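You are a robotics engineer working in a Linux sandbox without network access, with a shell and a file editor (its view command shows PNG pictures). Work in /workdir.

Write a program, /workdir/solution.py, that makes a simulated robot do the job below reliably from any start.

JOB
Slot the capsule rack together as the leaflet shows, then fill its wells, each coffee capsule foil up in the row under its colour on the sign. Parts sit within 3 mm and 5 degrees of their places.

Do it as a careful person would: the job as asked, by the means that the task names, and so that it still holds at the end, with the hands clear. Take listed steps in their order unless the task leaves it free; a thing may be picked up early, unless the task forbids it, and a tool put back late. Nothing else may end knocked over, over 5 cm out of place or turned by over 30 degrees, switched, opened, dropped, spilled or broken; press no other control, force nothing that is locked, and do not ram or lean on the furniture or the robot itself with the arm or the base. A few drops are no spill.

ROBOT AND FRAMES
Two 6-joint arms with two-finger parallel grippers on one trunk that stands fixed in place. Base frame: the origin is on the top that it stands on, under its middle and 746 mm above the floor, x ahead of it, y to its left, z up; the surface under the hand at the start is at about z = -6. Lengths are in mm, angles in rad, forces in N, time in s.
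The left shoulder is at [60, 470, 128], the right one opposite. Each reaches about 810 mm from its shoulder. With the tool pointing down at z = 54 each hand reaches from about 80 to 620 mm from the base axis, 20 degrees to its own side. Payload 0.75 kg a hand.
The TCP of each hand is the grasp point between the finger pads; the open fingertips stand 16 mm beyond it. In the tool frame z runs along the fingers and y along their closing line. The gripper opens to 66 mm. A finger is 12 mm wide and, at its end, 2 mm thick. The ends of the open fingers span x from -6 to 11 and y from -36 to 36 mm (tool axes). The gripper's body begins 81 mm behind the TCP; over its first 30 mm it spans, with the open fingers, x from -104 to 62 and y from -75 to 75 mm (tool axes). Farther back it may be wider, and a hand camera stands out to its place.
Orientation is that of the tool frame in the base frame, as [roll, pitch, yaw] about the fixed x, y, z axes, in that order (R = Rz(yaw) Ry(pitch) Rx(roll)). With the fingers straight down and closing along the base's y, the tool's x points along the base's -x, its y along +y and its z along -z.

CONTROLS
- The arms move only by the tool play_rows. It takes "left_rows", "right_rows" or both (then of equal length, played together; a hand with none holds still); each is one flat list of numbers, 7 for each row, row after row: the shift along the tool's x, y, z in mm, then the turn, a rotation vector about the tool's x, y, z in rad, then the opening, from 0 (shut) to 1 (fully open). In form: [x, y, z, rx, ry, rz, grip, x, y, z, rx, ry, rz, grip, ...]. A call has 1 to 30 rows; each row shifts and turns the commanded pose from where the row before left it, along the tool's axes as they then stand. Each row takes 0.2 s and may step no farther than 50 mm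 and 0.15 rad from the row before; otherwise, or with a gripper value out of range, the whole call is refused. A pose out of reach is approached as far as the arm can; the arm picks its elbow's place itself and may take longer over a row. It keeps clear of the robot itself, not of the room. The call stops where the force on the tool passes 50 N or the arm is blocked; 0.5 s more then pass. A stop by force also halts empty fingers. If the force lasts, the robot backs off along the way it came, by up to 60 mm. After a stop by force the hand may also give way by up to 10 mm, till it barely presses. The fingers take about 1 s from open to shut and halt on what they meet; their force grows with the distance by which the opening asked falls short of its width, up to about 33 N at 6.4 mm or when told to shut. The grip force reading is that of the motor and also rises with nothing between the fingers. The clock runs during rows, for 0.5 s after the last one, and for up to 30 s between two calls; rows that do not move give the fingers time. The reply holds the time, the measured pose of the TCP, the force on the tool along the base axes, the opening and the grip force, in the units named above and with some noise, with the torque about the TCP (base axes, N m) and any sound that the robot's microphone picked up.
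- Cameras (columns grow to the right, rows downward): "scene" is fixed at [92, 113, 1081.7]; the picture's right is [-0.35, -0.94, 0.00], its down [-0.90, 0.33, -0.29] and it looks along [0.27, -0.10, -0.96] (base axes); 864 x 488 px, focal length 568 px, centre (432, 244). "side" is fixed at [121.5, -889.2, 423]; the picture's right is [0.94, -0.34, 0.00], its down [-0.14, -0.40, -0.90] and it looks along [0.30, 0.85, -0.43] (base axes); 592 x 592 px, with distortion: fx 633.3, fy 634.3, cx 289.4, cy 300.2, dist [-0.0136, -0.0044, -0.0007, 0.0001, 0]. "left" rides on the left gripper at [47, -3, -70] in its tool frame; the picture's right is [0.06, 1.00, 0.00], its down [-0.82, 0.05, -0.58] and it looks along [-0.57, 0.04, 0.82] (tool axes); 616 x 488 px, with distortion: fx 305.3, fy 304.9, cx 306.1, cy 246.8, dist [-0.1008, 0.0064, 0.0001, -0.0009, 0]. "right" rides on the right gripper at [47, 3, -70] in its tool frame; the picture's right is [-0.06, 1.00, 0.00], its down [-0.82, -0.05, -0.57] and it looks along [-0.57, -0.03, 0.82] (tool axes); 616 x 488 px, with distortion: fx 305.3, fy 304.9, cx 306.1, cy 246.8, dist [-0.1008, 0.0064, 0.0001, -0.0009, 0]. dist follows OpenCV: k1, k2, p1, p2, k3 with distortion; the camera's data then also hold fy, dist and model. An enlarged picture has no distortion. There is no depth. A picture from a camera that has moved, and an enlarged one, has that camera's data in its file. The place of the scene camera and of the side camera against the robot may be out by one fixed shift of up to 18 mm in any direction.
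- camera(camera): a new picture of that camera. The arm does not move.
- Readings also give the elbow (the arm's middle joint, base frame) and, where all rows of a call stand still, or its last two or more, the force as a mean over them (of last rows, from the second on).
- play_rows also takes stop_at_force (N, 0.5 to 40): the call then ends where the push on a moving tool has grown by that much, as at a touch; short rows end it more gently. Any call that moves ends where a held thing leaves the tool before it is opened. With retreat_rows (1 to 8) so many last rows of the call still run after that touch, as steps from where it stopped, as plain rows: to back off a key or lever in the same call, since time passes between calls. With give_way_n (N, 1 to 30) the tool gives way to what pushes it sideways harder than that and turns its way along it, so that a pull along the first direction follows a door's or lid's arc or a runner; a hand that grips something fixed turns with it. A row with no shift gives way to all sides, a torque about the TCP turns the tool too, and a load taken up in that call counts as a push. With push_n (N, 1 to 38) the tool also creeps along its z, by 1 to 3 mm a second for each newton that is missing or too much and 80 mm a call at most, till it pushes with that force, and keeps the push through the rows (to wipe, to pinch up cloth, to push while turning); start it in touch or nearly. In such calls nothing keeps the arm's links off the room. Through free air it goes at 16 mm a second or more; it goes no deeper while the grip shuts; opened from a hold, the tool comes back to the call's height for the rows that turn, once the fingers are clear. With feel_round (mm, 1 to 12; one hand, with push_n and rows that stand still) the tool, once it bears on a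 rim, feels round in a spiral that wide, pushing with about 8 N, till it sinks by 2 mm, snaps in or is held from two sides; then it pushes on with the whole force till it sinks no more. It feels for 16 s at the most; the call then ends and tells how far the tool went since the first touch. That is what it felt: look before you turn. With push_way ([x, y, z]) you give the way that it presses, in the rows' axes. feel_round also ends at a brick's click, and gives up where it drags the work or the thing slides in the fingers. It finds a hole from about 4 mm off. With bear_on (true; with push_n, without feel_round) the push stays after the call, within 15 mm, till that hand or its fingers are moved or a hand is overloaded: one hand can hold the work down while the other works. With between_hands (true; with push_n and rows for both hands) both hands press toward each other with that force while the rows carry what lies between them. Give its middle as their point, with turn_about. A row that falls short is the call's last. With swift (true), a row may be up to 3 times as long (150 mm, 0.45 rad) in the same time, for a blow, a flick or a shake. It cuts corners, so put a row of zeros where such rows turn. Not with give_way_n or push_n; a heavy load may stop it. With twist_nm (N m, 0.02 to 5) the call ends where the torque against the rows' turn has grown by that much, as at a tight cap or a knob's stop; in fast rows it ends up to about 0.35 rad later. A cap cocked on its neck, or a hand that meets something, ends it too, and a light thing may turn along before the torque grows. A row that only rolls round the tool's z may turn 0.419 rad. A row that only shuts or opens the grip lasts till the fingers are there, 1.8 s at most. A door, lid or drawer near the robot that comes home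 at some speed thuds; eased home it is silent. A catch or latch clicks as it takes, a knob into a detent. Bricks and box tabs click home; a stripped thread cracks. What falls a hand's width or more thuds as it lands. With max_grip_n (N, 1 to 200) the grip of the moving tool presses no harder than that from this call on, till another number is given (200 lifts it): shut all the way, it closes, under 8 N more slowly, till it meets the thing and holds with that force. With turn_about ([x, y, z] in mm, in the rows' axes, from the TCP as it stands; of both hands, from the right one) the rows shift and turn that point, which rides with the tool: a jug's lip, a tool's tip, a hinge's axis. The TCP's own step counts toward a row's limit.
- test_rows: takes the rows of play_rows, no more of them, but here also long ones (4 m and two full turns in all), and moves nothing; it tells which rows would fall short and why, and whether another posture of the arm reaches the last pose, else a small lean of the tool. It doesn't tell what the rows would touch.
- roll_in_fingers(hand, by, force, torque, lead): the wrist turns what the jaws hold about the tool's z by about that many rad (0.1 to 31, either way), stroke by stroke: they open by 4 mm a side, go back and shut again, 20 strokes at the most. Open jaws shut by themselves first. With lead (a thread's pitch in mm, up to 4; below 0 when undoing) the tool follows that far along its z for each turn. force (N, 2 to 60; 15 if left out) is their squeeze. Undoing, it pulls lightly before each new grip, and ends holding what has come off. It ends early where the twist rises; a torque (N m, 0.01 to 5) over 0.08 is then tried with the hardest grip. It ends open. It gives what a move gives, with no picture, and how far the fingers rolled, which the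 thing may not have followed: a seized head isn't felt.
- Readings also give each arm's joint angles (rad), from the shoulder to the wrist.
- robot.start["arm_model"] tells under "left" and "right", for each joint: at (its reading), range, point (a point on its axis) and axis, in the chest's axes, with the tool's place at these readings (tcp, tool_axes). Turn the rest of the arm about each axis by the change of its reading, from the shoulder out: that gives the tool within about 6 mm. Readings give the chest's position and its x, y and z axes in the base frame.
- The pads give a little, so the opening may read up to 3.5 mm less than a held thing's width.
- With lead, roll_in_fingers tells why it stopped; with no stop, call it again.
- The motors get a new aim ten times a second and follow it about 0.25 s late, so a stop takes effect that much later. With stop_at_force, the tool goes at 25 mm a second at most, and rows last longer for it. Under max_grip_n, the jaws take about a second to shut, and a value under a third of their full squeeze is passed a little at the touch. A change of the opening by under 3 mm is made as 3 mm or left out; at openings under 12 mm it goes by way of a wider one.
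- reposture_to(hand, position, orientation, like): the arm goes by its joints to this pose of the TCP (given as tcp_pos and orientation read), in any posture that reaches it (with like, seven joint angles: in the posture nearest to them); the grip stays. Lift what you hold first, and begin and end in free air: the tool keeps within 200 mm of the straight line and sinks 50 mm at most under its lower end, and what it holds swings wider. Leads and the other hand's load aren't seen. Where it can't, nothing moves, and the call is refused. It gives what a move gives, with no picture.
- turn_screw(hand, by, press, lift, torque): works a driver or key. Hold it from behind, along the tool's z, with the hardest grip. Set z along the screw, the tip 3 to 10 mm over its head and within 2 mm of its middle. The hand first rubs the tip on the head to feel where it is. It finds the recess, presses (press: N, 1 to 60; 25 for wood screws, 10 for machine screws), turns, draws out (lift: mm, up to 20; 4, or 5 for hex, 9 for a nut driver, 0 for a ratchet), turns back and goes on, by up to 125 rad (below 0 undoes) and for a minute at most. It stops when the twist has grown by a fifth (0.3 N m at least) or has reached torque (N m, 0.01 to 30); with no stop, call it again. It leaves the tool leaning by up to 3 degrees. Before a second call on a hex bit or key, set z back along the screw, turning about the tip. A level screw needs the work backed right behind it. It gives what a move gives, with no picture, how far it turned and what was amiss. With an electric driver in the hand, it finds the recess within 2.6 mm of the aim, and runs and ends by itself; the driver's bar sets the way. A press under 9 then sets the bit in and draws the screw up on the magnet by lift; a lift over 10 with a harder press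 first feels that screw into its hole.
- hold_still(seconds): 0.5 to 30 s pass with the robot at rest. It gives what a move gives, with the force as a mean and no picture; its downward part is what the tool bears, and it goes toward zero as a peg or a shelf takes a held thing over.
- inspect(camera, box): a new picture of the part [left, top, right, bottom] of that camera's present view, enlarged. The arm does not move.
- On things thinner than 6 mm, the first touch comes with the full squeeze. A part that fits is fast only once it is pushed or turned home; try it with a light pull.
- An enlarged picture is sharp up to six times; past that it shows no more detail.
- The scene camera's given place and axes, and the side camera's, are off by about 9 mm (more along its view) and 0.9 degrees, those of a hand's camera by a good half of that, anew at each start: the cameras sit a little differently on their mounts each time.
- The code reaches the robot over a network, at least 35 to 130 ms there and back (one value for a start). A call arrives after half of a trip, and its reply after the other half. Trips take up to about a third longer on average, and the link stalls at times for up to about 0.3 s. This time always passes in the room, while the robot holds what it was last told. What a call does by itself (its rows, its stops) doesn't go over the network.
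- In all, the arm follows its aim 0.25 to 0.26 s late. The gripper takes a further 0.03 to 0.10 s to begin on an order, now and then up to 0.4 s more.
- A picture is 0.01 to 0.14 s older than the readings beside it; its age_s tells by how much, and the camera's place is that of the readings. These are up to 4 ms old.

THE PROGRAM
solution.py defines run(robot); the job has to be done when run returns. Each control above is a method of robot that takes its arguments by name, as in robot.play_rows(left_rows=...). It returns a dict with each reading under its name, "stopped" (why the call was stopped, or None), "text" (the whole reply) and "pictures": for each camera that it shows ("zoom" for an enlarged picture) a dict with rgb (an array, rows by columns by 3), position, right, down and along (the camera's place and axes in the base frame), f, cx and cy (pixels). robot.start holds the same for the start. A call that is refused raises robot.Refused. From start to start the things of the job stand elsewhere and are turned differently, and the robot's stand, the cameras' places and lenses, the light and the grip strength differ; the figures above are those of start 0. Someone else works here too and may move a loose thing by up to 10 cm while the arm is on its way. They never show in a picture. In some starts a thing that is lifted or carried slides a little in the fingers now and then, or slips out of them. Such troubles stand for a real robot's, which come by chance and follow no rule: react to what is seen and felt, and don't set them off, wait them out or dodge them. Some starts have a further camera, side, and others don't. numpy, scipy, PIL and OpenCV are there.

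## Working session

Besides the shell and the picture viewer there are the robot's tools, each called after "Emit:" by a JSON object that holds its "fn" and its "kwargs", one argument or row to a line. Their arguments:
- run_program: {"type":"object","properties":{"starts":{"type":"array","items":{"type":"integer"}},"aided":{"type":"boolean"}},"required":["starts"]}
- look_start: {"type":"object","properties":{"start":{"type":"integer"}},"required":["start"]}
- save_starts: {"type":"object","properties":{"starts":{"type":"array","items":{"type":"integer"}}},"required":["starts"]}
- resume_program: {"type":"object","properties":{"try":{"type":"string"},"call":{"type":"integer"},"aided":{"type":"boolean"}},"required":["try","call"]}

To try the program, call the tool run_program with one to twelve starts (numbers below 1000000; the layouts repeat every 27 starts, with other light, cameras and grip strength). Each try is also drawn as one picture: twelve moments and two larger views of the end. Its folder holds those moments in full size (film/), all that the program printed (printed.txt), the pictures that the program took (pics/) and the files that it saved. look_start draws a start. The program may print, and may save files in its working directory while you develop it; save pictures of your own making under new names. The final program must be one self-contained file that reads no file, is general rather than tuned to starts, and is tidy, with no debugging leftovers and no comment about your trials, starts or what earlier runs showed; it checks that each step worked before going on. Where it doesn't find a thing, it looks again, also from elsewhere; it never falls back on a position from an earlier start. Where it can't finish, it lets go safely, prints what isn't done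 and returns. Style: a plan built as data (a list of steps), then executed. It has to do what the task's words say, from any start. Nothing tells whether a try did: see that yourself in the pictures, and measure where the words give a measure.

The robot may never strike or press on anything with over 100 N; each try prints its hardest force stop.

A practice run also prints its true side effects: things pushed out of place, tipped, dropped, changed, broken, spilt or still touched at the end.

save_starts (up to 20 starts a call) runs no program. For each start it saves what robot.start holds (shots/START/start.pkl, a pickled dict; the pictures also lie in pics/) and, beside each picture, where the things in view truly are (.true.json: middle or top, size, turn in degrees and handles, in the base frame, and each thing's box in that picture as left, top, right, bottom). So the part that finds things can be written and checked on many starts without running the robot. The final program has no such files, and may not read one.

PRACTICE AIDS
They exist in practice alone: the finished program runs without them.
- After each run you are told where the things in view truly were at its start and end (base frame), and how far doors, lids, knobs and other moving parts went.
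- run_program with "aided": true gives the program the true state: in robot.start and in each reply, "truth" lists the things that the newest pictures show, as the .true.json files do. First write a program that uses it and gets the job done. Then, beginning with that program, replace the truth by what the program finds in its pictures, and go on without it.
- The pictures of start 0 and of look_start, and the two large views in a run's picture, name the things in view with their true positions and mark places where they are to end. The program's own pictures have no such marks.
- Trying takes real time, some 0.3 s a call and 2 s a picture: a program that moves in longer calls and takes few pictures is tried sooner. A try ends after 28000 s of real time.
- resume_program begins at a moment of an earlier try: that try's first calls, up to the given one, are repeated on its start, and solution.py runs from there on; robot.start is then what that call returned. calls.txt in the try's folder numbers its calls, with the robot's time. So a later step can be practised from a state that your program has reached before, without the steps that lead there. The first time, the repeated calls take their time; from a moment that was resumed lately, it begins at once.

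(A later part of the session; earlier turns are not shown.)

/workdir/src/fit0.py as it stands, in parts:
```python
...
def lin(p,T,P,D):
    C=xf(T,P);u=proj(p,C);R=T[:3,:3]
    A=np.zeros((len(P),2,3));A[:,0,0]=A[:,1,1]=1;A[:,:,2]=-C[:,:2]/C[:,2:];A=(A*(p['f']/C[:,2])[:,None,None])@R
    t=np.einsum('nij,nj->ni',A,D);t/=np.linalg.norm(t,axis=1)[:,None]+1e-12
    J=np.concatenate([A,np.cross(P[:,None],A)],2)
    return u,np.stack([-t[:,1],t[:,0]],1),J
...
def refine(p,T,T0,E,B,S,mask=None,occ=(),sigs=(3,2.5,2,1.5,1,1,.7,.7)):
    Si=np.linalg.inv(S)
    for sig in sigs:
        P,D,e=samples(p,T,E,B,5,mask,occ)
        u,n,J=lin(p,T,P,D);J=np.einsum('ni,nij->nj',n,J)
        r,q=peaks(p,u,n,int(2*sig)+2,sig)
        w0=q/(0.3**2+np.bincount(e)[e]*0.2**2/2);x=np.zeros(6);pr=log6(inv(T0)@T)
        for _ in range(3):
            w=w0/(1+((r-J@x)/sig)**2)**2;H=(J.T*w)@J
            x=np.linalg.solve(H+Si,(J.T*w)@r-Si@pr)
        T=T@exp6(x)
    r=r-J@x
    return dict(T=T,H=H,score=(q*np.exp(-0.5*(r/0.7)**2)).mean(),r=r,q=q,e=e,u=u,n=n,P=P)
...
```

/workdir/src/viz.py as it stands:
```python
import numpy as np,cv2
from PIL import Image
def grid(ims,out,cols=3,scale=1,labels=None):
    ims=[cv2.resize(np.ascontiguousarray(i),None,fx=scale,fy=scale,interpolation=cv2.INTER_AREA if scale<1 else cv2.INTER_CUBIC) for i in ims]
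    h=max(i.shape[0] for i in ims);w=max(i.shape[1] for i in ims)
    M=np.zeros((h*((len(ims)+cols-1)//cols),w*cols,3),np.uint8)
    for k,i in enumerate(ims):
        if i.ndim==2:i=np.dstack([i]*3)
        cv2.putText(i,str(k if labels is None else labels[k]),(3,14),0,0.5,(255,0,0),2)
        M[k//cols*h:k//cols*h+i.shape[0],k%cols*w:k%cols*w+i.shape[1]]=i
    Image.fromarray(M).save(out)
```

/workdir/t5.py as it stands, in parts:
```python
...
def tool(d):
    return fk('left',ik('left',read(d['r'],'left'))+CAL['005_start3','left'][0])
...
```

View /workdir/v/a.png

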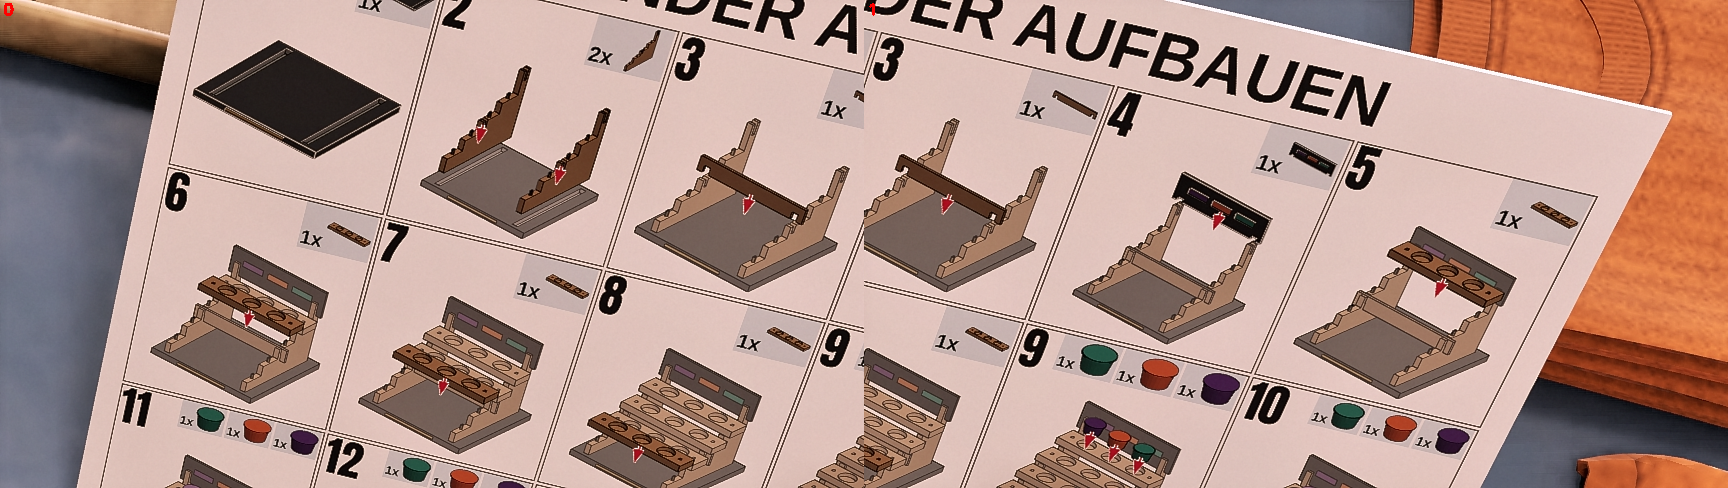

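View /workdir/v/b.png

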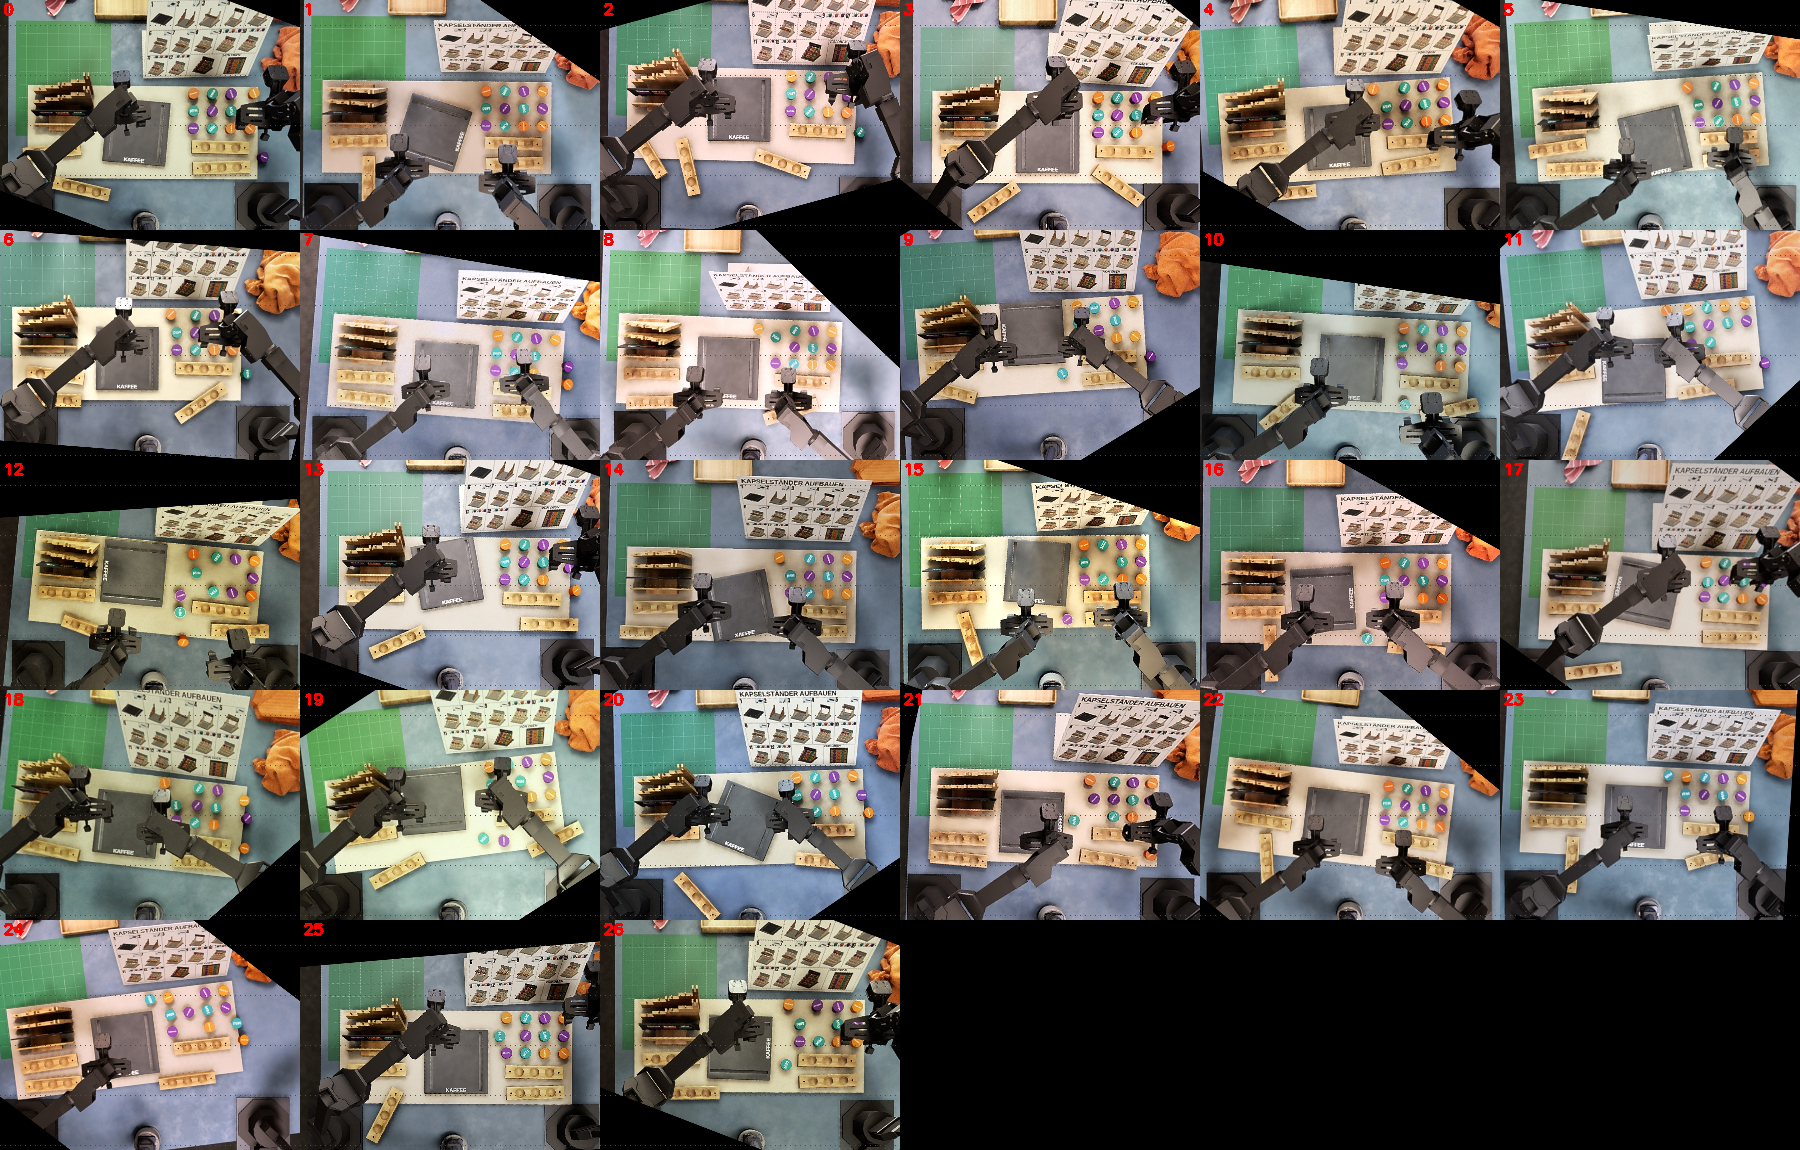

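```bash
mkdir -p /workdir/p && cd /workdir
cat > build.py <<'E'
import glob,sys,re
final='final' in sys.argv
out=[]
for f in sorted(glob.glob('/workdir/p/*.py')):
    if final and f.endswith('_dbg.py'): continue
    out.append(''.join(l for l in open(f) if not(final and '#DBG' in l)).strip('\n')+'\n')
txt='\n\n'.join(out)
open('/workdir/sol.py','w').write(txt)
if 'lib' not in sys.argv: open('/workdir/solution.py','w').write(txt)
compile(txt,'sol','exec');print(txt.count('\n'),'lines')
E
cat > p/a_geometry.py <<'E'
"""Slots the capsule rack together and fills its wells.

Edge models of the parts are fitted to the pictures. One Kalman filter holds the poses of all
parts together with the errors of the cameras and of the joint readings, so that a part in the
hand can be steered against its seat. Lengths are in mm, angles in rad, poses are 4 x 4 matrices.
"""
import functools
import itertools

import cv2
import numpy as np
from scipy.linalg import block_diag
from scipy.spatial import cKDTree
from scipy.spatial.transform import Rotation

# ---------------------------------------------------------------------------------- geometry

X, Y, Z = 0, 1, 2
I4 = np.eye(4)
norm = np.linalg.norm


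def turn(axis, angle):
    """Rotation about a coordinate axis; an array of angles gives an array of poses."""
    T = np.tile(I4, np.shape(angle) + (1, 1))
    i, j = (axis + 1) % 3, (axis + 2) % 3
    T[..., i, i] = T[..., j, j] = np.cos(angle)
    T[..., j, i] = np.sin(angle)
    T[..., i, j] = -T[..., j, i]
    return T


def shift(x=0.0, y=0.0, z=0.0):
    p = np.stack(np.broadcast_arrays(x, y, z), -1)
    T = np.tile(I4, p.shape[:-1] + (1, 1))
    T[..., :3, 3] = p
    return T


def inv(T):
    return np.linalg.inv(T)


def apply(T, points):
    moved = np.asarray(points, float) @ np.swapaxes(T[..., :3, :3], -1, -2)
    return moved + (T[..., None, :3, 3] if np.ndim(points) > 1 else T[..., :3, 3])


def exp6(v):
    """Pose from a shift and a rotation vector."""
    v = np.asarray(v, float)
    T = shift(v[..., 0], v[..., 1], v[..., 2])
    T[..., :3, :3] = Rotation.from_rotvec(v[..., 3:]).as_matrix()
    return T


def log6(T):
    return np.concatenate([T[..., :3, 3], Rotation.from_matrix(T[..., :3, :3]).as_rotvec()], -1)


def adjoint(T):
    """Maps a small motion given in the frame T to the frame that T is given in."""
    R, (x, y, z) = T[:3, :3], T[:3, 3]
    A = np.zeros((6, 6))
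    A[:3, :3] = A[3:, 3:] = R
    A[:3, 3:] = np.array([[0, -z, y], [z, 0, -x], [-y, x, 0]]) @ R
    return A


def spread(shifts, turns):
    """Covariance of a pose from its standard deviations."""
    return np.diag(np.r_[np.ones(3) * shifts, np.ones(3) * turns] ** 2)


def unit(v):
    return v / (norm(v, axis=-1, keepdims=True) + 1e-12)


def yaw_of(T):
    return np.arctan2(T[1, 0], T[0, 0])


# -------------------------------------------------------------------------------- kinematics

SHOULDER = {"left": shift(60, 470, 128), "right": shift(60, -470, 128)}
HAND_CAMERA = {"left": exp6([48.24, -2.71, -70.75, -0.49, -0.4615, 1.4595]),
               "right": exp6([46.98, 3.28, -69.61, -0.4691, -0.4983, 1.5748])}
LINK, ELBOW_SET, HAND = 300.0, 60.0, 199.8
# The joint ranges that are used: short of the stops, of a straight elbow and of a straight wrist.
Q_LOW = np.array([-2.2, -1.7, 0.42, -2.2, 0.22, -2.98])
Q_HIGH = np.array([2.2, 1.19, 3.0, 2.2, 2.1, 2.98])
DOWN = turn(Y, np.pi)


def link_frames(hand, q):
    """The frames after each of the six joints, and last that of the tool."""
    steps = (I4, I4, shift(ELBOW_SET, 0, LINK), shift(z=LINK), I4, I4)
    T, frames = SHOULDER[hand], []
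    for j, axis in enumerate((Z, Y, Y, Z, Y, Z)):
        T = T @ steps[j] @ turn(axis, q[..., j])
        frames.append(T)
    return frames + [T @ shift(z=HAND)]


def forward(hand, q):
    return link_frames(hand, q)[-1]


def jacobian(hand, q):
    """Motion of the tool, in its own frame, for each joint."""
    *frames, tool = link_frames(hand, q)
    local = inv(tool) @ np.array(frames)
    axes = local[range(6), :3, (Z, Y, Y, Z, Y, Z)]
    return np.vstack([np.cross(local[:, :3, 3], axes).T, axes.T])


def inverse(hand, T):
    """Joint angles for tool poses; a pose out of reach gives a straight elbow."""
    w = T[..., :3, 3] - HAND * T[..., :3, 2] - SHOULDER[hand][:3, 3]
    upper, lean = np.hypot(ELBOW_SET, LINK), np.arctan2(ELBOW_SET, LINK)
    bend = np.arccos(np.clip(((w * w).sum(-1) - upper ** 2 - LINK ** 2) / (2 * upper * LINK), -1, 1))
    base = np.arctan2(w[..., 1], w[..., 0])
    shoulder = (np.arctan2(np.hypot(w[..., 0], w[..., 1]), w[..., 2]) - lean
                - np.arctan2(LINK * np.sin(bend), upper + LINK * np.cos(bend)))
    M = turn(Y, -shoulder - bend - lean) @ turn(Z, -base) @ T
    return np.stack([base, shoulder, bend + lean, np.arctan2(M[..., 1, 2], M[..., 0, 2]),
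                     np.arccos(np.clip(M[..., 2, 2], -1, 1)), np.arctan2(M[..., 2, 1], -M[..., 2, 0])], -1)


def leeway(q):
    """How far the joints are inside their ranges; below zero the posture is not used."""
    return np.minimum(q - Q_LOW, Q_HIGH - q).min(-1)
E
cat > p/b_shapes.py <<'E'
# ------------------------------------------------------------------------------------ shapes

class Shape:
    """A solid made of boxes (low corner, high corner), and the edges that show in pictures."""

    def __init__(self, boxes, edges=()):
        self.boxes = np.sort(np.array(boxes, float), axis=1)
        self.edges = np.array(edges, float).reshape(-1, 2, 3)
        self.bounds = np.array([self.boxes[:, 0].min(0), self.boxes[:, 1].max(0)])
        self.corners = np.array(list(itertools.product(*self.bounds.T)))

    def edges_from(self, eye):
        return self.edges

    @functools.cache
    def points(self, step):
        grids = [[np.linspace(a, b, 2 + int((b - a) / step)) for a, b in box.T] for box in self.boxes]
        return np.array([p for grid in grids for p in itertools.product(*grid)])

    def excess(self, points):
        return np.maximum(self.boxes[:, 0] - points[:, None], points[:, None] - self.boxes[:, 1])

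    def distance(self, points):
        """Signed distance of points from the solid."""
        out = self.excess(points)
        return (norm(np.maximum(out, 0), axis=2) + np.minimum(out.max(2), 0)).min(1)

    def crossing(self, eye, rays, grow):
        return slab_crossing(self.boxes, eye, rays, grow)

    def hides(self, eye, points, grow):
        """Which points the solid, grown by so much, hides from the eye."""
        rays = points - eye + 1e-9
        enter, leave = slab_crossing(self.bounds[None], eye, rays, grow)
        hidden = (enter < leave)[:, 0]
        if hidden.any():
            enter, leave = self.crossing(eye, rays[hidden], grow)
            hidden[hidden] = (enter < leave).any(1)
        return hidden


class CapsuleShape(Shape):
    """A cone with a rim; its boxes stand for the cylinders inside them."""

    def excess(self, points):
        radial = np.hypot(points[:, :1], points[:, 1:2]) - self.boxes[:, 1, 0]
        return np.stack([radial, super().excess(points)[..., Z]], -1)

    def crossing(self, eye, rays, grow):
        enter, leave = super().crossing(eye, rays, grow)
        a = (rays[:, :2] ** 2).sum(1, keepdims=True)
        middle = -rays[:, :2] @ eye[:2, None] / a
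        half = np.sqrt(np.maximum(middle ** 2 - (eye[:2] @ eye[:2] - (self.boxes[:, 1, 0] + grow) ** 2) / a, 0))
        return np.maximum(enter, middle - half), np.minimum(leave, middle + half)

    def edges_from(self, eye):
        """The rim, and the outline of the cone as the eye sees it."""
        base, neck = 16.3, 19.0
        graze = (base + (neck - base) * (eye[Z] + 12) / 23) / (np.hypot(eye[X], eye[Y]) + 1e-9)
        if abs(graze) > 0.95:
            return self.edges
        angles = np.arctan2(eye[Y], eye[X]) + np.arccos(graze) * np.linspace(-1, 1, 13)
        arc, top = apply(turn(Z, angles), [base, 0, -11.8]), apply(turn(Z, angles), [neck, 0, 11])
        return np.array([*self.edges, *zip(arc, arc[1:]), (arc[0], top[0]), (arc[-1], top[-1])])


def slab_crossing(boxes, eye, rays, grow):
    """Where rays enter and leave boxes, as shares of their lengths."""
    enter, leave = 0.0, 1.0
    for k in (X, Y, Z):
        a = (boxes[:, 0, k] - grow - eye[k]) / rays[:, k, None]
        b = (boxes[:, 1, k] + grow - eye[k]) / rays[:, k, None]
        enter, leave = np.maximum(enter, np.minimum(a, b)), np.minimum(leave, np.maximum(a, b))
    return enter, leave


def loop(points):
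    return list(zip(points, np.roll(points, -1, axis=0)))


def rectangle(x0, x1, y0, y1, z):
    return loop(np.array([[x0, y0, z], [x1, y0, z], [x1, y1, z], [x0, y1, z]], float))


def circle(x, z, radius, n):
    corner = radius * (1 + np.pi ** 2 / (3 * n * n))
    return loop(apply(turn(Z, np.arange(n) * 2 * np.pi / n), [corner, 0, z]) + [x, 0, 0])


def board(cuts, heights, straight, half, boxes=(), edges=()):
    """An upright board: one long edge is straight, the other has these heights between the cuts."""
    spans = list(zip(cuts, cuts[1:], heights))
    outline = [(cuts[0], straight)] + [(x, z) for a, b, z in spans for x in (a, b)] + [(cuts[-1], straight)]
    near, far = (np.array([[x, y, z] for x, z in outline], float) for y in (-half, half))
    return Shape([[(a, -half, straight), (b, half, z)] for a, b, z in spans] + list(boxes),
                 loop(near) + loop(far) + list(zip(near, far)) + list(edges))


def foot_shape():
    rim, end, a, b = 124.5, 114.4, SPAN - 6.5, SPAN + 6.5
    boxes = [[(-rim, -rim, -7), (rim, rim, -3)], [(-a, -rim, -7), (a, rim, 6.5)]]
    edges = rectangle(-rim, rim, -rim, rim, 6.5)
    for s in (-1, 1):
        boxes += [[(s * b, -rim, -7), (s * rim, rim, 6.5)], [(-rim, s * end, -7), (rim, s * rim, 6.5)]]
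        edges += rectangle(s * a, s * b, -end, end, 7) + rectangle(s * a, s * b, -end, end, -2.8)
    return Shape(boxes, edges + rectangle(-rim, rim, -rim, rim, -6.7))


# Each part has its origin in its middle. The rack's front, with the lettering, is the foot's -y.
SPAN = 95.0
PINS, TREADS = (-88, -36, 16, 68), (-47, -23, 1, 25)
RAIL_SLOT, SIGN_SLOT = 1.0, 104.0
WELLS, WELL_DEPTH = (-60, 0, 60), 12.0
NOTCHED = (-112.8, -SPAN - 6.6, -SPAN + 6.6, SPAN - 6.6, SPAN + 6.6, 112.8)
PATCHES = np.array([[(x - 24.2, -3, -5), (x + 24.2, -3, -5), (x + 24.2, -3, 9.5), (x - 24.2, -3, 9.5)]
                    for x in WELLS])

FOOT = foot_shape()
SIDE = board((-113.8, -62, -10, RAIL_SLOT - 3.6, RAIL_SLOT + 3.6, 42, 94, SIGN_SLOT - 3.6, SIGN_SLOT + 3.6, 113.8),
             (-47, -23, 1, -15, 1, 25, 80, 56, 80), -79.7, 5.8,
             boxes=[[(x - 3, -3, z), (x + 3, 3, z + 12)] for x, z in zip(PINS, TREADS)])
RAIL = board(NOTCHED, (-14.8, 0, -14.8, 0, -14.8), 14.8, 2.8)
SIGN = board(NOTCHED, (-30.8, -23, -30.8, -23, -30.8), 30.8, 2.8, edges=[e for p in PATCHES for e in loop(p)])
SHELF = board((-112.7, 112.7), (7.7,), -7.7, 24.7,
              edges=[e for x in WELLS for e in circle(x, 8, 18.75, 24)]
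              + [e for x in (-SPAN, SPAN) for e in circle(x, 8, 3.7, 10)])
CAPSULE = CapsuleShape([[(-r, -r, a), (r, r, b)] for r, a, b in ((21.3, 11, 12), (17.4, 0, 11), (16, -12, 0))],
                       circle(0, 12, 21.5, 32))
HOLDER = Shape([[(-60, -85, 0), (60, 90, 20)]])
MAT_THICKNESS = 8.0
MAT = Shape([[(-178, -460, -MAT_THICKNESS), (178, 460, 0)]], rectangle(-178, 178, -460, 460, 0))
# The upright parts as they stand in their holder.
RACKED = {"rail": (RAIL, shift(0, -66, 23)), "sign": (SIGN, shift(0, -24, 39)),
          "side 1": (SIDE, shift(0, 20, 88)), "side 2": (SIDE, shift(0, 66, 88))}
KIT = Shape([apply(T, box) for shape, T in RACKED.values() for box in shape.boxes] + list(HOLDER.boxes),
            np.vstack([apply(T, shape.edges) for shape, T in RACKED.values()]))

# A finger by sections: z, its two ends in x, and its inner and outer face counted from the opening.
FINGER = np.array([[17, -3, 8, 0, 2], [0, -9, 14, 1, 10], [-20, -17, 21, 3, 20],
                   [-45, -26, 30, 5, 27], [-72, -22, 26, 5, 27]], float)
HAND_BODY = Shape([[(-20, -75, -96), (22, 75, -70)], [(46, -10, -94), (64, 10, -74)],
                   [(-40, -30, -135), (40, 30, -85)], [(-116, -24, -137), (-40, 24, -93)]])
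UPPER_ARM = Shape([[(-35, -40, 0), (35, 40, LINK)], [(0, -45, LINK - 45), (100, 45, LINK + 40)]])
FOREARM = Shape([[(-26, -26, 0), (26, 26, LINK - 90)], [(-36, -42, LINK - 90), (36, 42, LINK + 30)]])
WRIST = Shape([[(-34, -34, 0), (34, 34, 70)]])
STAND = Shape([[(-5, s * 405, -10), (125, s * 535, 175)] for s in (-1, 1)]
              + [[(-150, s * 370, -10), (160, s * 570, 22)] for s in (-1, 1)]
              + [[(-52, -52, -10), (52, 52, 60)], [(-25, -25, 0), (25, 25, 1000)]])


def finger_section(z):
    return [np.interp(-z, -FINGER[:, 0], column) for column in FINGER[:, 1:].T]


@functools.cache
def fingers(width):
    """The fingers at an opening: as a solid, and as points on their faces."""
    levels = (17, 13, 9, 5, 0, -6, -13, -21, -32, -45, -58, -72)
    boxes, points = [], []
    for s in (-1, 1):
        for lower, z in zip(levels[:1] + levels, levels):
            x0, x1, inner, outer = finger_section(z)
            boxes.append([(x0, s * (width / 2 + inner - 1), z), (x1, s * (width / 2 + outer), lower)])
            points += [(x, s * (width / 2 + y), z) for x in np.linspace(x0, x1, 4) for y in (inner, outer)]
    return Shape(boxes), np.array(points)
E
cat > p/c_belief.py <<'E'
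# ------------------------------------------------------------------------------------ belief

class Node:
    """A frame whose pose T on its parent (None: the robot's base) is estimated."""

    def __init__(self, name, parent, T, shape=None):
        self.name, self.parent, self.T, self.shape = name, parent, T, shape
        self.block = None
        self.colour = None

    def pose(self):
        return self.T if self.parent is None else self.parent.pose() @ self.T

    def sensitivity(self):
        return np.eye(6)

    def correct(self, step):
        self.T = self.T @ exp6(step)


class Joints(Node):
    """The tool's pose as the joints give it; what is estimated is the offset of each reading."""

    def __init__(self, hand):
        super().__init__(hand, None, I4)
        self.reading, self.offset = np.zeros(6), np.zeros(6)

    def read(self, reading):
        self.reading = reading
        self.T = forward(self.name, reading + self.offset)

    def sensitivity(self):
        return jacobian(self.name, self.reading + self.offset)

    def correct(self, step):
        self.offset = self.offset + step
        self.read(self.reading)


class Belief:
    """An extended Kalman filter over a tree of frames."""
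    NOISE = spread(0.1, 0.001)

    def __init__(self):
        self.nodes, self.P = [], np.zeros((0, 0))

    def add(self, node, covariance):
        """Enters a node, or forgets all that was known of it."""
        if node.block is None:
            node.block = slice(len(self.P), len(self.P) + 6)
            self.nodes.append(node)
            self.P = block_diag(self.P, covariance)
        self.P[node.block] = self.P[:, node.block] = 0
        self.loosen(node, covariance)
        return node

    def loosen(self, node, covariance):
        self.P[node.block, node.block] += covariance

    def fade(self, node, kept, covariance):
        """Lets a small error drift toward a new one of this covariance."""
        node.T = exp6(kept * log6(node.T))
        self.P[node.block] *= kept
        self.P[:, node.block] *= kept
        self.loosen(node, (1 - kept ** 2) * covariance)

    def chain(self, node):
        T, J = I4, np.zeros((6, len(self.P)))
        while node is not None:
            J[:, node.block] = adjoint(inv(T)) @ node.sensitivity()
            T, node = node.T @ T, node.parent
        return T, J

    def relative(self, frame, node):
        """The pose of a node in another's frame, and its derivative by the state."""
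        (A, Ja), (B, Jb) = self.chain(frame), self.chain(node)
        T = inv(A) @ B
        return T, Jb - adjoint(inv(T)) @ Ja

    def expect(self, frame, node):
        T, J = self.relative(frame, node)
        return T, J @ self.P @ J.T + self.NOISE

    def attach(self, node, parent):
        """From now on the node moves with this parent."""
        node.T, J = self.relative(parent, node)
        node.parent = parent
        self.P[node.block] = J @ self.P
        self.P[:, node.block] = self.P @ J.T

    def update(self, frame, node, T, information, pull=np.zeros(6)):
        """Takes in a measurement, given by the curvature and the slope of its likelihood at T."""
        expected, J = self.relative(frame, node)
        cross = self.P @ J.T
        gain = cross @ np.linalg.inv(np.eye(6) + information @ (J @ cross + self.NOISE))
        step = gain @ (information @ log6(inv(expected) @ T) + pull)
        self.P -= gain @ information @ cross.T
        self.P = (self.P + self.P.T) / 2
        for each in self.nodes:
            each.correct(step[each.block])
E
cat > p/d_vision.py <<'E'
# ------------------------------------------------------------------------------------ vision

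HUES = {"purple": 275, "orange": 28, "teal": 175}


def edge_maps(image):
    """How much each pixel looks like an edge, for eight directions of the edge's normal."""
    gx, gy = cv2.Sobel(image, -1, 1, 0, scale=1 / 8), cv2.Sobel(image, -1, 0, 1, scale=1 / 8)
    total = np.ones((1, 3), np.float32)
    a, b = cv2.transform(gx * gx - gy * gy, total), cv2.transform(2 * gx * gy, total)
    power = cv2.magnitude(a, b) + 1e-6
    slope = np.sqrt(power)
    strength = 255 * power / (cv2.dilate(power, np.ones((5, 5))) + 36) * slope / (slope + 8)
    a, b, maps = a / power, b / power, []
    for angle in np.arange(8) * np.pi / 4:
        match = np.maximum(cv2.addWeighted(a, np.cos(angle), b, np.sin(angle), 0), 0)
        maps.append((strength * match * match * match).astype(np.uint8))
    return maps


def widened(maps, size):
    maps = np.stack([cv2.blur(cv2.dilate(m, np.ones((size, size))), (size, size)) for m in maps])
    maps[:, [0, -1]] = maps[:, :, [0, -1]] = 0
    return maps


def direction_index(normals):
    return np.round(np.arctan2(normals[:, 1], normals[:, 0]) * 8 / np.pi).astype(int) % 8


def sample_edges(edges, counts):
    """Points spread over the edges, with the direction and the number of the edge of each."""
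    counts = np.diff(np.round(np.cumsum(counts)), prepend=0).astype(int)
    which = np.repeat(np.arange(len(edges)), counts)
    share = (np.arange(len(which)) - (np.cumsum(counts) - counts)[which] + 0.5) / counts[which]
    along = edges[which, 1] - edges[which, 0]
    return edges[which, 0] + along * share[:, None], unit(along), which


def in_sight(eye, points, solids):
    """Which points no solid, given with its pose, hides from the eye."""
    clear = np.ones(len(points), bool)
    for T, shape in solids:
        back = inv(T)
        clear &= ~shape.hides(apply(back, eye), apply(back, points), 0.4)
    return clear


class Fit:
    """A shape's pose in a camera's frame, how well it is held, and the share of edges that match."""

    def __init__(self, T, information=None, pull=None, score=0.0, count=0):
        self.T, self.information, self.pull, self.score, self.count = T, information, pull, score, count


class Picture:
    """An undistorted picture; all poses and points are in its camera's frame."""
    FEWEST_POINTS = 14

    def __init__(self, camera, data):
        self.camera, self.f = camera, data["f"]
        self.centre = np.array([data["cx"], data["cy"]])
        self.image = cv2.GaussianBlur(np.asarray(data["rgb"], np.float32), (0, 0), 0.7)
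        self.size = np.array(self.image.shape[1::-1])
        self.maps = {}

    def pixels(self, points):
        return points[..., :2] / np.maximum(points[..., 2:], 20) * self.f + self.centre

    def frames(self, points):
        u = self.pixels(points)
        return (points[..., Z] > 25) & ((u > 4) & (u < self.size - 4)).all(-1)

    def colours(self, pixels):
        return cv2.remap(self.image, (pixels - 0.5).astype(np.float32), None, cv2.INTER_LINEAR,
                         borderMode=cv2.BORDER_REPLICATE)

    def flavour(self, points):
        """The name of the colour at these points, or None if it is none of the three."""
        hsv = cv2.cvtColor(self.colours(self.pixels(points)[None]) / 255, cv2.COLOR_RGB2HSV)[0]
        for name, hue in HUES.items():
            if np.mean((abs((hsv[:, 0] - hue + 180) % 360 - 180) < 32) & (hsv[:, 1] > 0.25)) > 0.5:
                return name
        return None

    def edge_map(self, size):
        if not self.maps:
            self.maps[0] = edge_maps(cv2.GaussianBlur(self.image, (0, 0), 0.8))
        if size not in self.maps:
            self.maps[size] = widened(self.maps[0], size)
        return self.maps[size]

    def visible(self, shape, T, solids, step):
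        """Points on the shape's edges that the picture shows, about so many pixels apart."""
        eye = inv(T)[:3, 3]
        edges = shape.edges_from(eye)
        ends = self.pixels(apply(T, edges))
        lengths = np.minimum(norm(ends[:, 1] - ends[:, 0], axis=1), 1200)
        points, along, which = sample_edges(edges, lengths / np.clip(lengths.sum() / 60, 1.5, step))
        keep = self.frames(apply(T, points))
        keep[keep] = ~shape.hides(eye, points[keep], -0.08)
        if keep.any():
            keep[keep] = in_sight(np.zeros(3), apply(T, points[keep]), solids)
        return points[keep], along[keep], which[keep]

    def linearise(self, T, points, along):
        """Pixels and normals of edge points, and how the pixels move with the pose."""
        seen = apply(T, points)
        A = (T[:2, :3] - seen[:, :2, None] / seen[:, 2:, None] * T[2, :3]) * self.f / seen[:, 2:, None]
        normals = unit(np.einsum("nij,nj->ni", A, along))[:, ::-1] * [-1, 1]
        return self.pixels(seen), normals, np.concatenate([A, np.cross(points[:, None], A)], 2)

    def search(self, T, covariance, points, along):
        """Likely poses around T, by a random search on ever sharper edge maps."""
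        random = np.random.default_rng(0)
        some = random.permutation(len(points))[:160]
        points = points[some]
        _, normals, J = self.linearise(T, points, along[some])
        root = np.linalg.cholesky(covariance)
        across = np.einsum("ni,nij->nj", normals, J) @ root
        metric = across.T @ across / len(points)
        doubt = np.sqrt(np.trace(metric))
        if doubt < 1.2:
            return [T]
        count, blur = int(np.clip(100 * doubt, 400, 2000)), max(doubt / 4, 1.5)
        draws = np.vstack([np.zeros(6), 1.2 * random.normal(size=(count, 6))])
        index, homogeneous = direction_index(normals), np.c_[points, np.ones(len(points))].T.astype(np.float32)
        lens = np.array([[self.f, 0, self.centre[0], 0], [0, self.f, self.centre[1], 0], [0, 0, 1, 0]]) @ T
        while True:
            seen = ((lens @ exp6(draws @ root.T)).astype(np.float32).reshape(-1, 4) @ homogeneous)
            u, v = ((seen[k::3] / np.maximum(seen[2::3], 20)).astype(int).clip(0, self.size[k] - 1) for k in (0, 1))
            scores = self.edge_map(2 * int(blur) + 1)[index, v, u].mean(1) / 255 - 0.002 * (draws ** 2).sum(1)
            rest, best = draws[np.argsort(-scores)[:400]], []
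            while len(rest) and len(best) < 20:
                best.append(rest[0])
                rest = rest[((rest - rest[0]) @ metric * (rest - rest[0])).sum(1) > 0.75 * blur ** 2]
            best = np.array(best)
            if blur <= 1.5:
                return list(T @ exp6(best[:2 if doubt < 5 else 4] @ root.T))
            scatter = np.linalg.cholesky(np.linalg.inv(metric / (0.45 * blur) ** 2 + 2 * np.eye(6)))
            parents = best[(random.random(count) ** 2 * len(best)).astype(int)]
            draws = np.vstack([best, parents + random.normal(size=(count, 6)) @ scatter.T])
            blur = max(0.6 * blur, 1.5)

    def nearest_edges(self, pixels, normals, reach):
        """For each point: how far along its normal the picture has an edge, and how clear that is."""
        steps = np.arange(-int(2 * reach) - 4, int(2 * reach) + 5)
        line = pixels[:, None] + normals[:, None] * steps[:, None]
        profile = sum(self.colours(line + side * normals[:, None, ::-1] * [-1, 1]) for side in (-1.5, 0, 1.5)) / 3
        slope = norm(profile[:, 2:] - profile[:, :-2], axis=2) / 2
        a, b, c = slope[:, :-2], slope[:, 1:-1], slope[:, 2:]
        where = steps[2:-2] + np.clip(0.5 * (a - c) / np.minimum(a + c - 2 * b, -1e-6), -1, 1)
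        clarity = ((b >= a) & (b > c)) * b * b / (b * b + 25)
        best = np.arange(len(b)), np.argmax(clarity * b ** 0.25 * np.exp(-0.5 * (where / reach) ** 2), 1)
        return where[best], clarity[best]

    def refine(self, shape, T, expected, covariance, solids):
        """Pulls the shape's edges onto those in the picture."""
        prior = np.linalg.inv(covariance)
        for reaches in ((2.5, 2, 1.5), (1, 0.7, 0.7)):
            points, along, which = self.visible(shape, T, solids, 6)
            if len(points) < self.FEWEST_POINTS:
                return Fit(T)
            variance = None
            for reach in reaches:
                pixels, normals, J = self.linearise(T, points, along)
                J = np.einsum("ni,nij->nj", normals, J)
                if variance is None:
                    variance = edge_variance(pixels, normals, which, norm(J[:, :3], axis=1))
                gaps, clarity = self.nearest_edges(pixels, normals, reach)
                step, strayed = np.zeros(6), log6(inv(expected) @ T)
                for _ in range(3):
                    weighted = J.T * (clarity / variance / (1 + ((gaps - J @ step) / reach) ** 2) ** 2)
                    step = np.linalg.solve(weighted @ J + prior, weighted @ gaps - prior @ strayed)
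                T, gaps = T @ exp6(step), gaps - J @ step
        score = np.mean(clarity * np.exp(-0.5 * (gaps / 0.8) ** 2))
        return Fit(T, weighted @ J, weighted @ gaps, score, len(points))

    def fit(self, shape, expected, covariance, solids=()):
        points, along, _ = self.visible(shape, expected, solids, 8)
        if len(points) < self.FEWEST_POINTS:
            return Fit(expected)
        fits = [self.refine(shape, T, expected, covariance, solids)
                for T in self.search(expected, covariance, points, along)]
        return max(fits, key=lambda fit: fit.score)


def edge_variance(pixels, normals, which, scale):
    """The points of one edge share its error, and edges that nearly coincide can't be told apart."""
    i, j = cKDTree(pixels).query_pairs(5, output_type="ndarray").T
    twin = ((abs(which[i] - which[j]) > 1) & (abs((normals[i] * normals[j]).sum(1)) > 0.97)
            & (abs(((pixels[i] - pixels[j]) * normals[i]).sum(1)) < 3))
    shared = 0.12 ** 2 + (0.1 * scale) ** 2
    shared[np.r_[i[twin], j[twin]]] += 0.6 ** 2
    return 0.3 ** 2 + np.bincount(which)[which] * shared


class TopView:
    """A picture redrawn as a map of the table, for finding things anywhere on it."""
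    CELL = 2.5
    XS, YS = np.arange(-100, 800, CELL), np.arange(-700, 700, CELL)

    def __init__(self, picture, height):
        camera = picture.camera.pose()
        self.eye, self.height = camera[:3, 3], height
        ground = np.stack(np.broadcast_arrays(self.XS, self.YS[:, None], height), -1)
        self.image = picture.colours(picture.pixels(apply(inv(camera), ground)))
        self.maps = widened(edge_maps(self.image), 3)

    def scan(self, shape, rest, yaws, count):
        """The likeliest poses of a shape that lies on the table in the pose `rest`, at any yaw."""
        lengths = norm(shape.edges[:, 1] - shape.edges[:, 0], axis=1)
        points, along, _ = sample_edges(shape.edges, lengths / 3)
        top = ~shape.hides(apply(inv(rest), [0, 0, 1e6]), points + rest[2, :3], 0.3) & (abs(along @ rest[2, :3]) < 0.5)
        some = np.flatnonzero(top)[::1 + top.sum() // 90]
        xs, ys = self.XS[40:-40:2], self.YS[30:-30:2]
        best, best_yaw = np.zeros((2, len(ys), len(xs)))
        for yaw in yaws:
            T = turn(Z, yaw) @ rest
            total = np.zeros(best.shape, np.uint16)
            for p, k in zip(apply(T, points[some]), direction_index(along[some] @ T[:3, :3].T)):
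                scale = (self.eye[Z] - self.height) / (self.eye[Z] - self.height - p[Z])
                columns, rows = (np.round((e + (grid + a - e) * scale - cells[0]) / self.CELL).astype(int)
                                 for e, grid, a, cells in zip(self.eye, (xs, ys), p, (self.XS, self.YS)))
                total += self.maps[(k + 4) % 8].take(rows, 0, mode="clip").take(columns, 1, mode="clip")
            best_yaw[total > best] = yaw
            best = np.maximum(best, total)
        poses = []
        for _ in range(count):
            i, j = np.unravel_index(best.argmax(), best.shape)
            poses.append(shift(xs[j], ys[i], self.height) @ turn(Z, best_yaw[i, j]) @ rest)
            best[max(i - 4, 0):i + 5, max(j - 4, 0):j + 5] = 0
        return poses
E
python build.py lib
cat > src/dbg.py <<'E'
import sys;sys.path[:0]=['/workdir','/workdir/src']
import os;os.environ['OPENBLAS_NUM_THREADS']='1'
import pickle,time
from sol import *
from viz import grid
np.set_printoptions(precision=2,suppress=True,linewidth=170)
U=np.array([1,1,1,1e3,1e3,1e3])
def campose(p):
    T=shift(*p['position']);u,_,v=np.linalg.svd(np.column_stack([p['right'],p['down'],p['along']]));T[:3,:3]=u@v;return T
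def paint(img,pic,shape,T,solids=(),col=(0,255,0),k=1):
    P,_,_=pic.visible(shape,T,solids,3/k)
    for u in (pic.pixels(apply(T,P))*k).astype(int): img[u[1],u[0]]=col
    return img
def data(s,r='007'): return pickle.load(open(f'/workdir/runs/{r}_start{s}/data.pkl','rb'))
E
cat > t10.py <<'E'
import sys;sys.path.insert(0,'/workdir/src')
from dbg import *
ims=[]
for s in (3,6,9,12,29,35):
    D,L,S=data(s);p=[d for d in D if d['tag']=='all'][0]['p'];C=campose(p)
    pic=Picture(Node('scene',None,C),p);t=time.time();tv=TopView(pic,2);img=p['rgb'].copy()
    for name,shape,rest,yaws,n,cov,k in (('mat',MAT,I4,np.arange(-.3,.3,.01),3,spread([5,5,12],[.015,.015,.01]),1),('foot',FOOT,shift(z=7),np.arange(0,np.pi,.04),3,spread([4,4,12],[.015,.015,.03]),1),('kit',KIT,I4,np.arange(0,2*np.pi,.05),4,spread([6,4,12],[.015,.015,.03]),1),('shelf',SHELF,shift(z=8),np.arange(0,np.pi,.05),8,spread([4,4,12],[.1,.05,.03]),4),('cap',CAPSULE,shift(z=12),[0],28,spread([3,3,12],[.1,.1,.01]),12)):
        t=time.time();Ts=tv.scan(shape,rest,yaws,n);t1=time.time()
        F=[pic.fit(shape,inv(C)@T,cov) for T in Ts]
        print(s,name,'%.2f %.2f'%(t1-t,time.time()-t1),np.array([f.score for f in F]), (C@F[0].T)[:3,3])
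        for f in sorted(F,key=lambda f:-f.score)[:k]: paint(img,pic,shape,f.T)
    ims.append(img)
grid(ims,'v/a.png',2)
E
python t10.py
```

```text
636 lines
3 mat 0.23 0.05 [0.7  0.81 0.49] [347.    12.19   1.38]
3 foot 0.27 0.03 [0.78 0.65 0.61] [332.75  14.47   8.95]
3 kit 0.45 0.05 [0.85 0.85 0.54 0.78] [439.53 323.76  -1.02]
3 shelf 0.21 0.06 [0.92 0.75 0.67 0.72 0.36 0.59 0.51 0.31] [ 94.31 226.53   5.84]
3 cap 0.00 0.18 [0.93 0.95 0.92 0.93 0.91 0.91 0.92 0.94 0.9  0.93 0.88 0.83 0.55 0.65 0.61 0.62 0.67 0.6  0.66 0.65 0.64 0.72 0.67 0.64 0.65 0.72 0.59 0.71] [ 365.48 -256.67   11.34]
6 mat 0.22 0.05 [0.62 0.49 0.47] [414.75  93.05  -6.12]
6 foot 0.27 0.03 [0.67 0.56 0.4 ] [386.27  93.16   4.67]
6 kit 0.45 0.05 [0.81 0.81 0.45 0.37] [493.4  403.22  -0.99]
6 shelf 0.21 0.06 [0.76 0.72 0.81 0.68 0.49 0.57 0.56 0.37] [ 343.88 -209.72    6.04]
6 cap 0.00 0.18 [0.9  0.86 0.89 0.8  0.95 0.9  0.86 0.86 0.89 0.9  0.84 0.62 0.66 0.54 0.56 0.56 0.64 0.63 0.6  0.52 0.61 0.65 0.57 0.5  0.64 0.48 0.61 0.52] [ 553.02 -176.13    9.24]
9 mat 0.22 0.04 [0.69 0.63 0.52] [427.53  77.31 -15.41]
9 foot 0.27 0.03 [0.74 0.46 0.46] [488.67  70.75   5.44]
9 kit 0.44 0.04 [0.82 0.51 0.81 0.42] [498.21 392.42  -8.94]
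9 shelf 0.20 0.06 [0.77 0.77 0.77 0.75 0.54 0.57 0.54 0.46] [ 388.34 -227.62   17.92]
9 cap 0.00 0.18 [0.89 0.93 0.95 0.98 0.98 0.9  0.87 0.93 0.89 0.9  0.86 0.76 0.62 0.61 0.68 0.64 0.64 0.69 0.67 0.7  0.62 0.61 0.62 0.54 0.54 0.6  0.56 0.53] [ 465.41 -332.4    28.19]
12 mat 0.21 0.04 [0.73 0.7  0.46] [408.65  85.89  19.58]
12 foot 0.26 0.03 [0.76 0.5  0.39] [450.85  66.79   2.01]
12 kit 0.45 0.05 [0.79 0.49 0.43 0.42] [507.45 321.47 -12.84]
12 shelf 0.21 0.06 [0.7  0.76 0.77 0.84 0.48 0.55 0.48 0.57] [224.89 243.72  -3.61]
12 cap 0.00 0.19 [0.93 0.88 0.91 0.72 0.86 0.9  0.91 0.92 0.86 0.86 0.9  0.83 0.58 0.59 0.53 0.59 0.59 0.62 0.57 0.61 0.58 0.56 0.51 0.6  0.62 0.46 0.53 0.52] [ 528.65 -169.32    2.74]
29 mat 0.22 0.04 [0.78 0.64 0.74] [395.52   7.23  33.52]
29 foot 0.27 0.03 [0.88 0.64 0.46] [406.78  33.2   -4.31]
29 kit 0.45 0.05 [0.78 0.71 0.66 0.46] [473.73 332.84 -18.52]
29 shelf 0.21 0.06 [0.82 0.77 0.71 0.72 0.7  0.7  0.58 0.5 ] [ 198.27 -142.37    7.8 ]
29 cap 0.00 0.18 [0.99 0.98 0.98 0.97 0.95 0.98 0.86 0.97 0.84 0.9  0.85 0.79 0.63 0.68 0.6  0.65 0.55 0.57 0.59 0.63 0.61 0.69 0.64 0.54 0.52 0.59 0.66 0.59] [ 535.41 -313.88   16.51]
35 mat 0.22 0.04 [0.69 0.53 0.64] [357.11  94.23   0.38]
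35 foot 0.28 0.03 [0.7  0.48 0.6 ] [331.36  97.7   17.1 ]
35 kit 0.45 0.04 [0.8  0.76 0.78 0.53] [445.46 403.97  -0.63]
35 shelf 0.21 0.05 [0.81 0.76 0.73 0.72 0.74 0.55 0.57 0.52] [190.26 395.83  16.6 ]
35 cap 0.00 0.17 [0.84 0.97 0.84 0.96 0.85 0.95 0.93 0.87 0.88 0.94 0.81 0.83 0.62 0.63 0.56 0.57 0.61 0.67 0.62 0.67 0.61 0.69 0.64 0.72 0.63 0.62 0.57 0.57] [ 459.54 -100.94    8.18]
```

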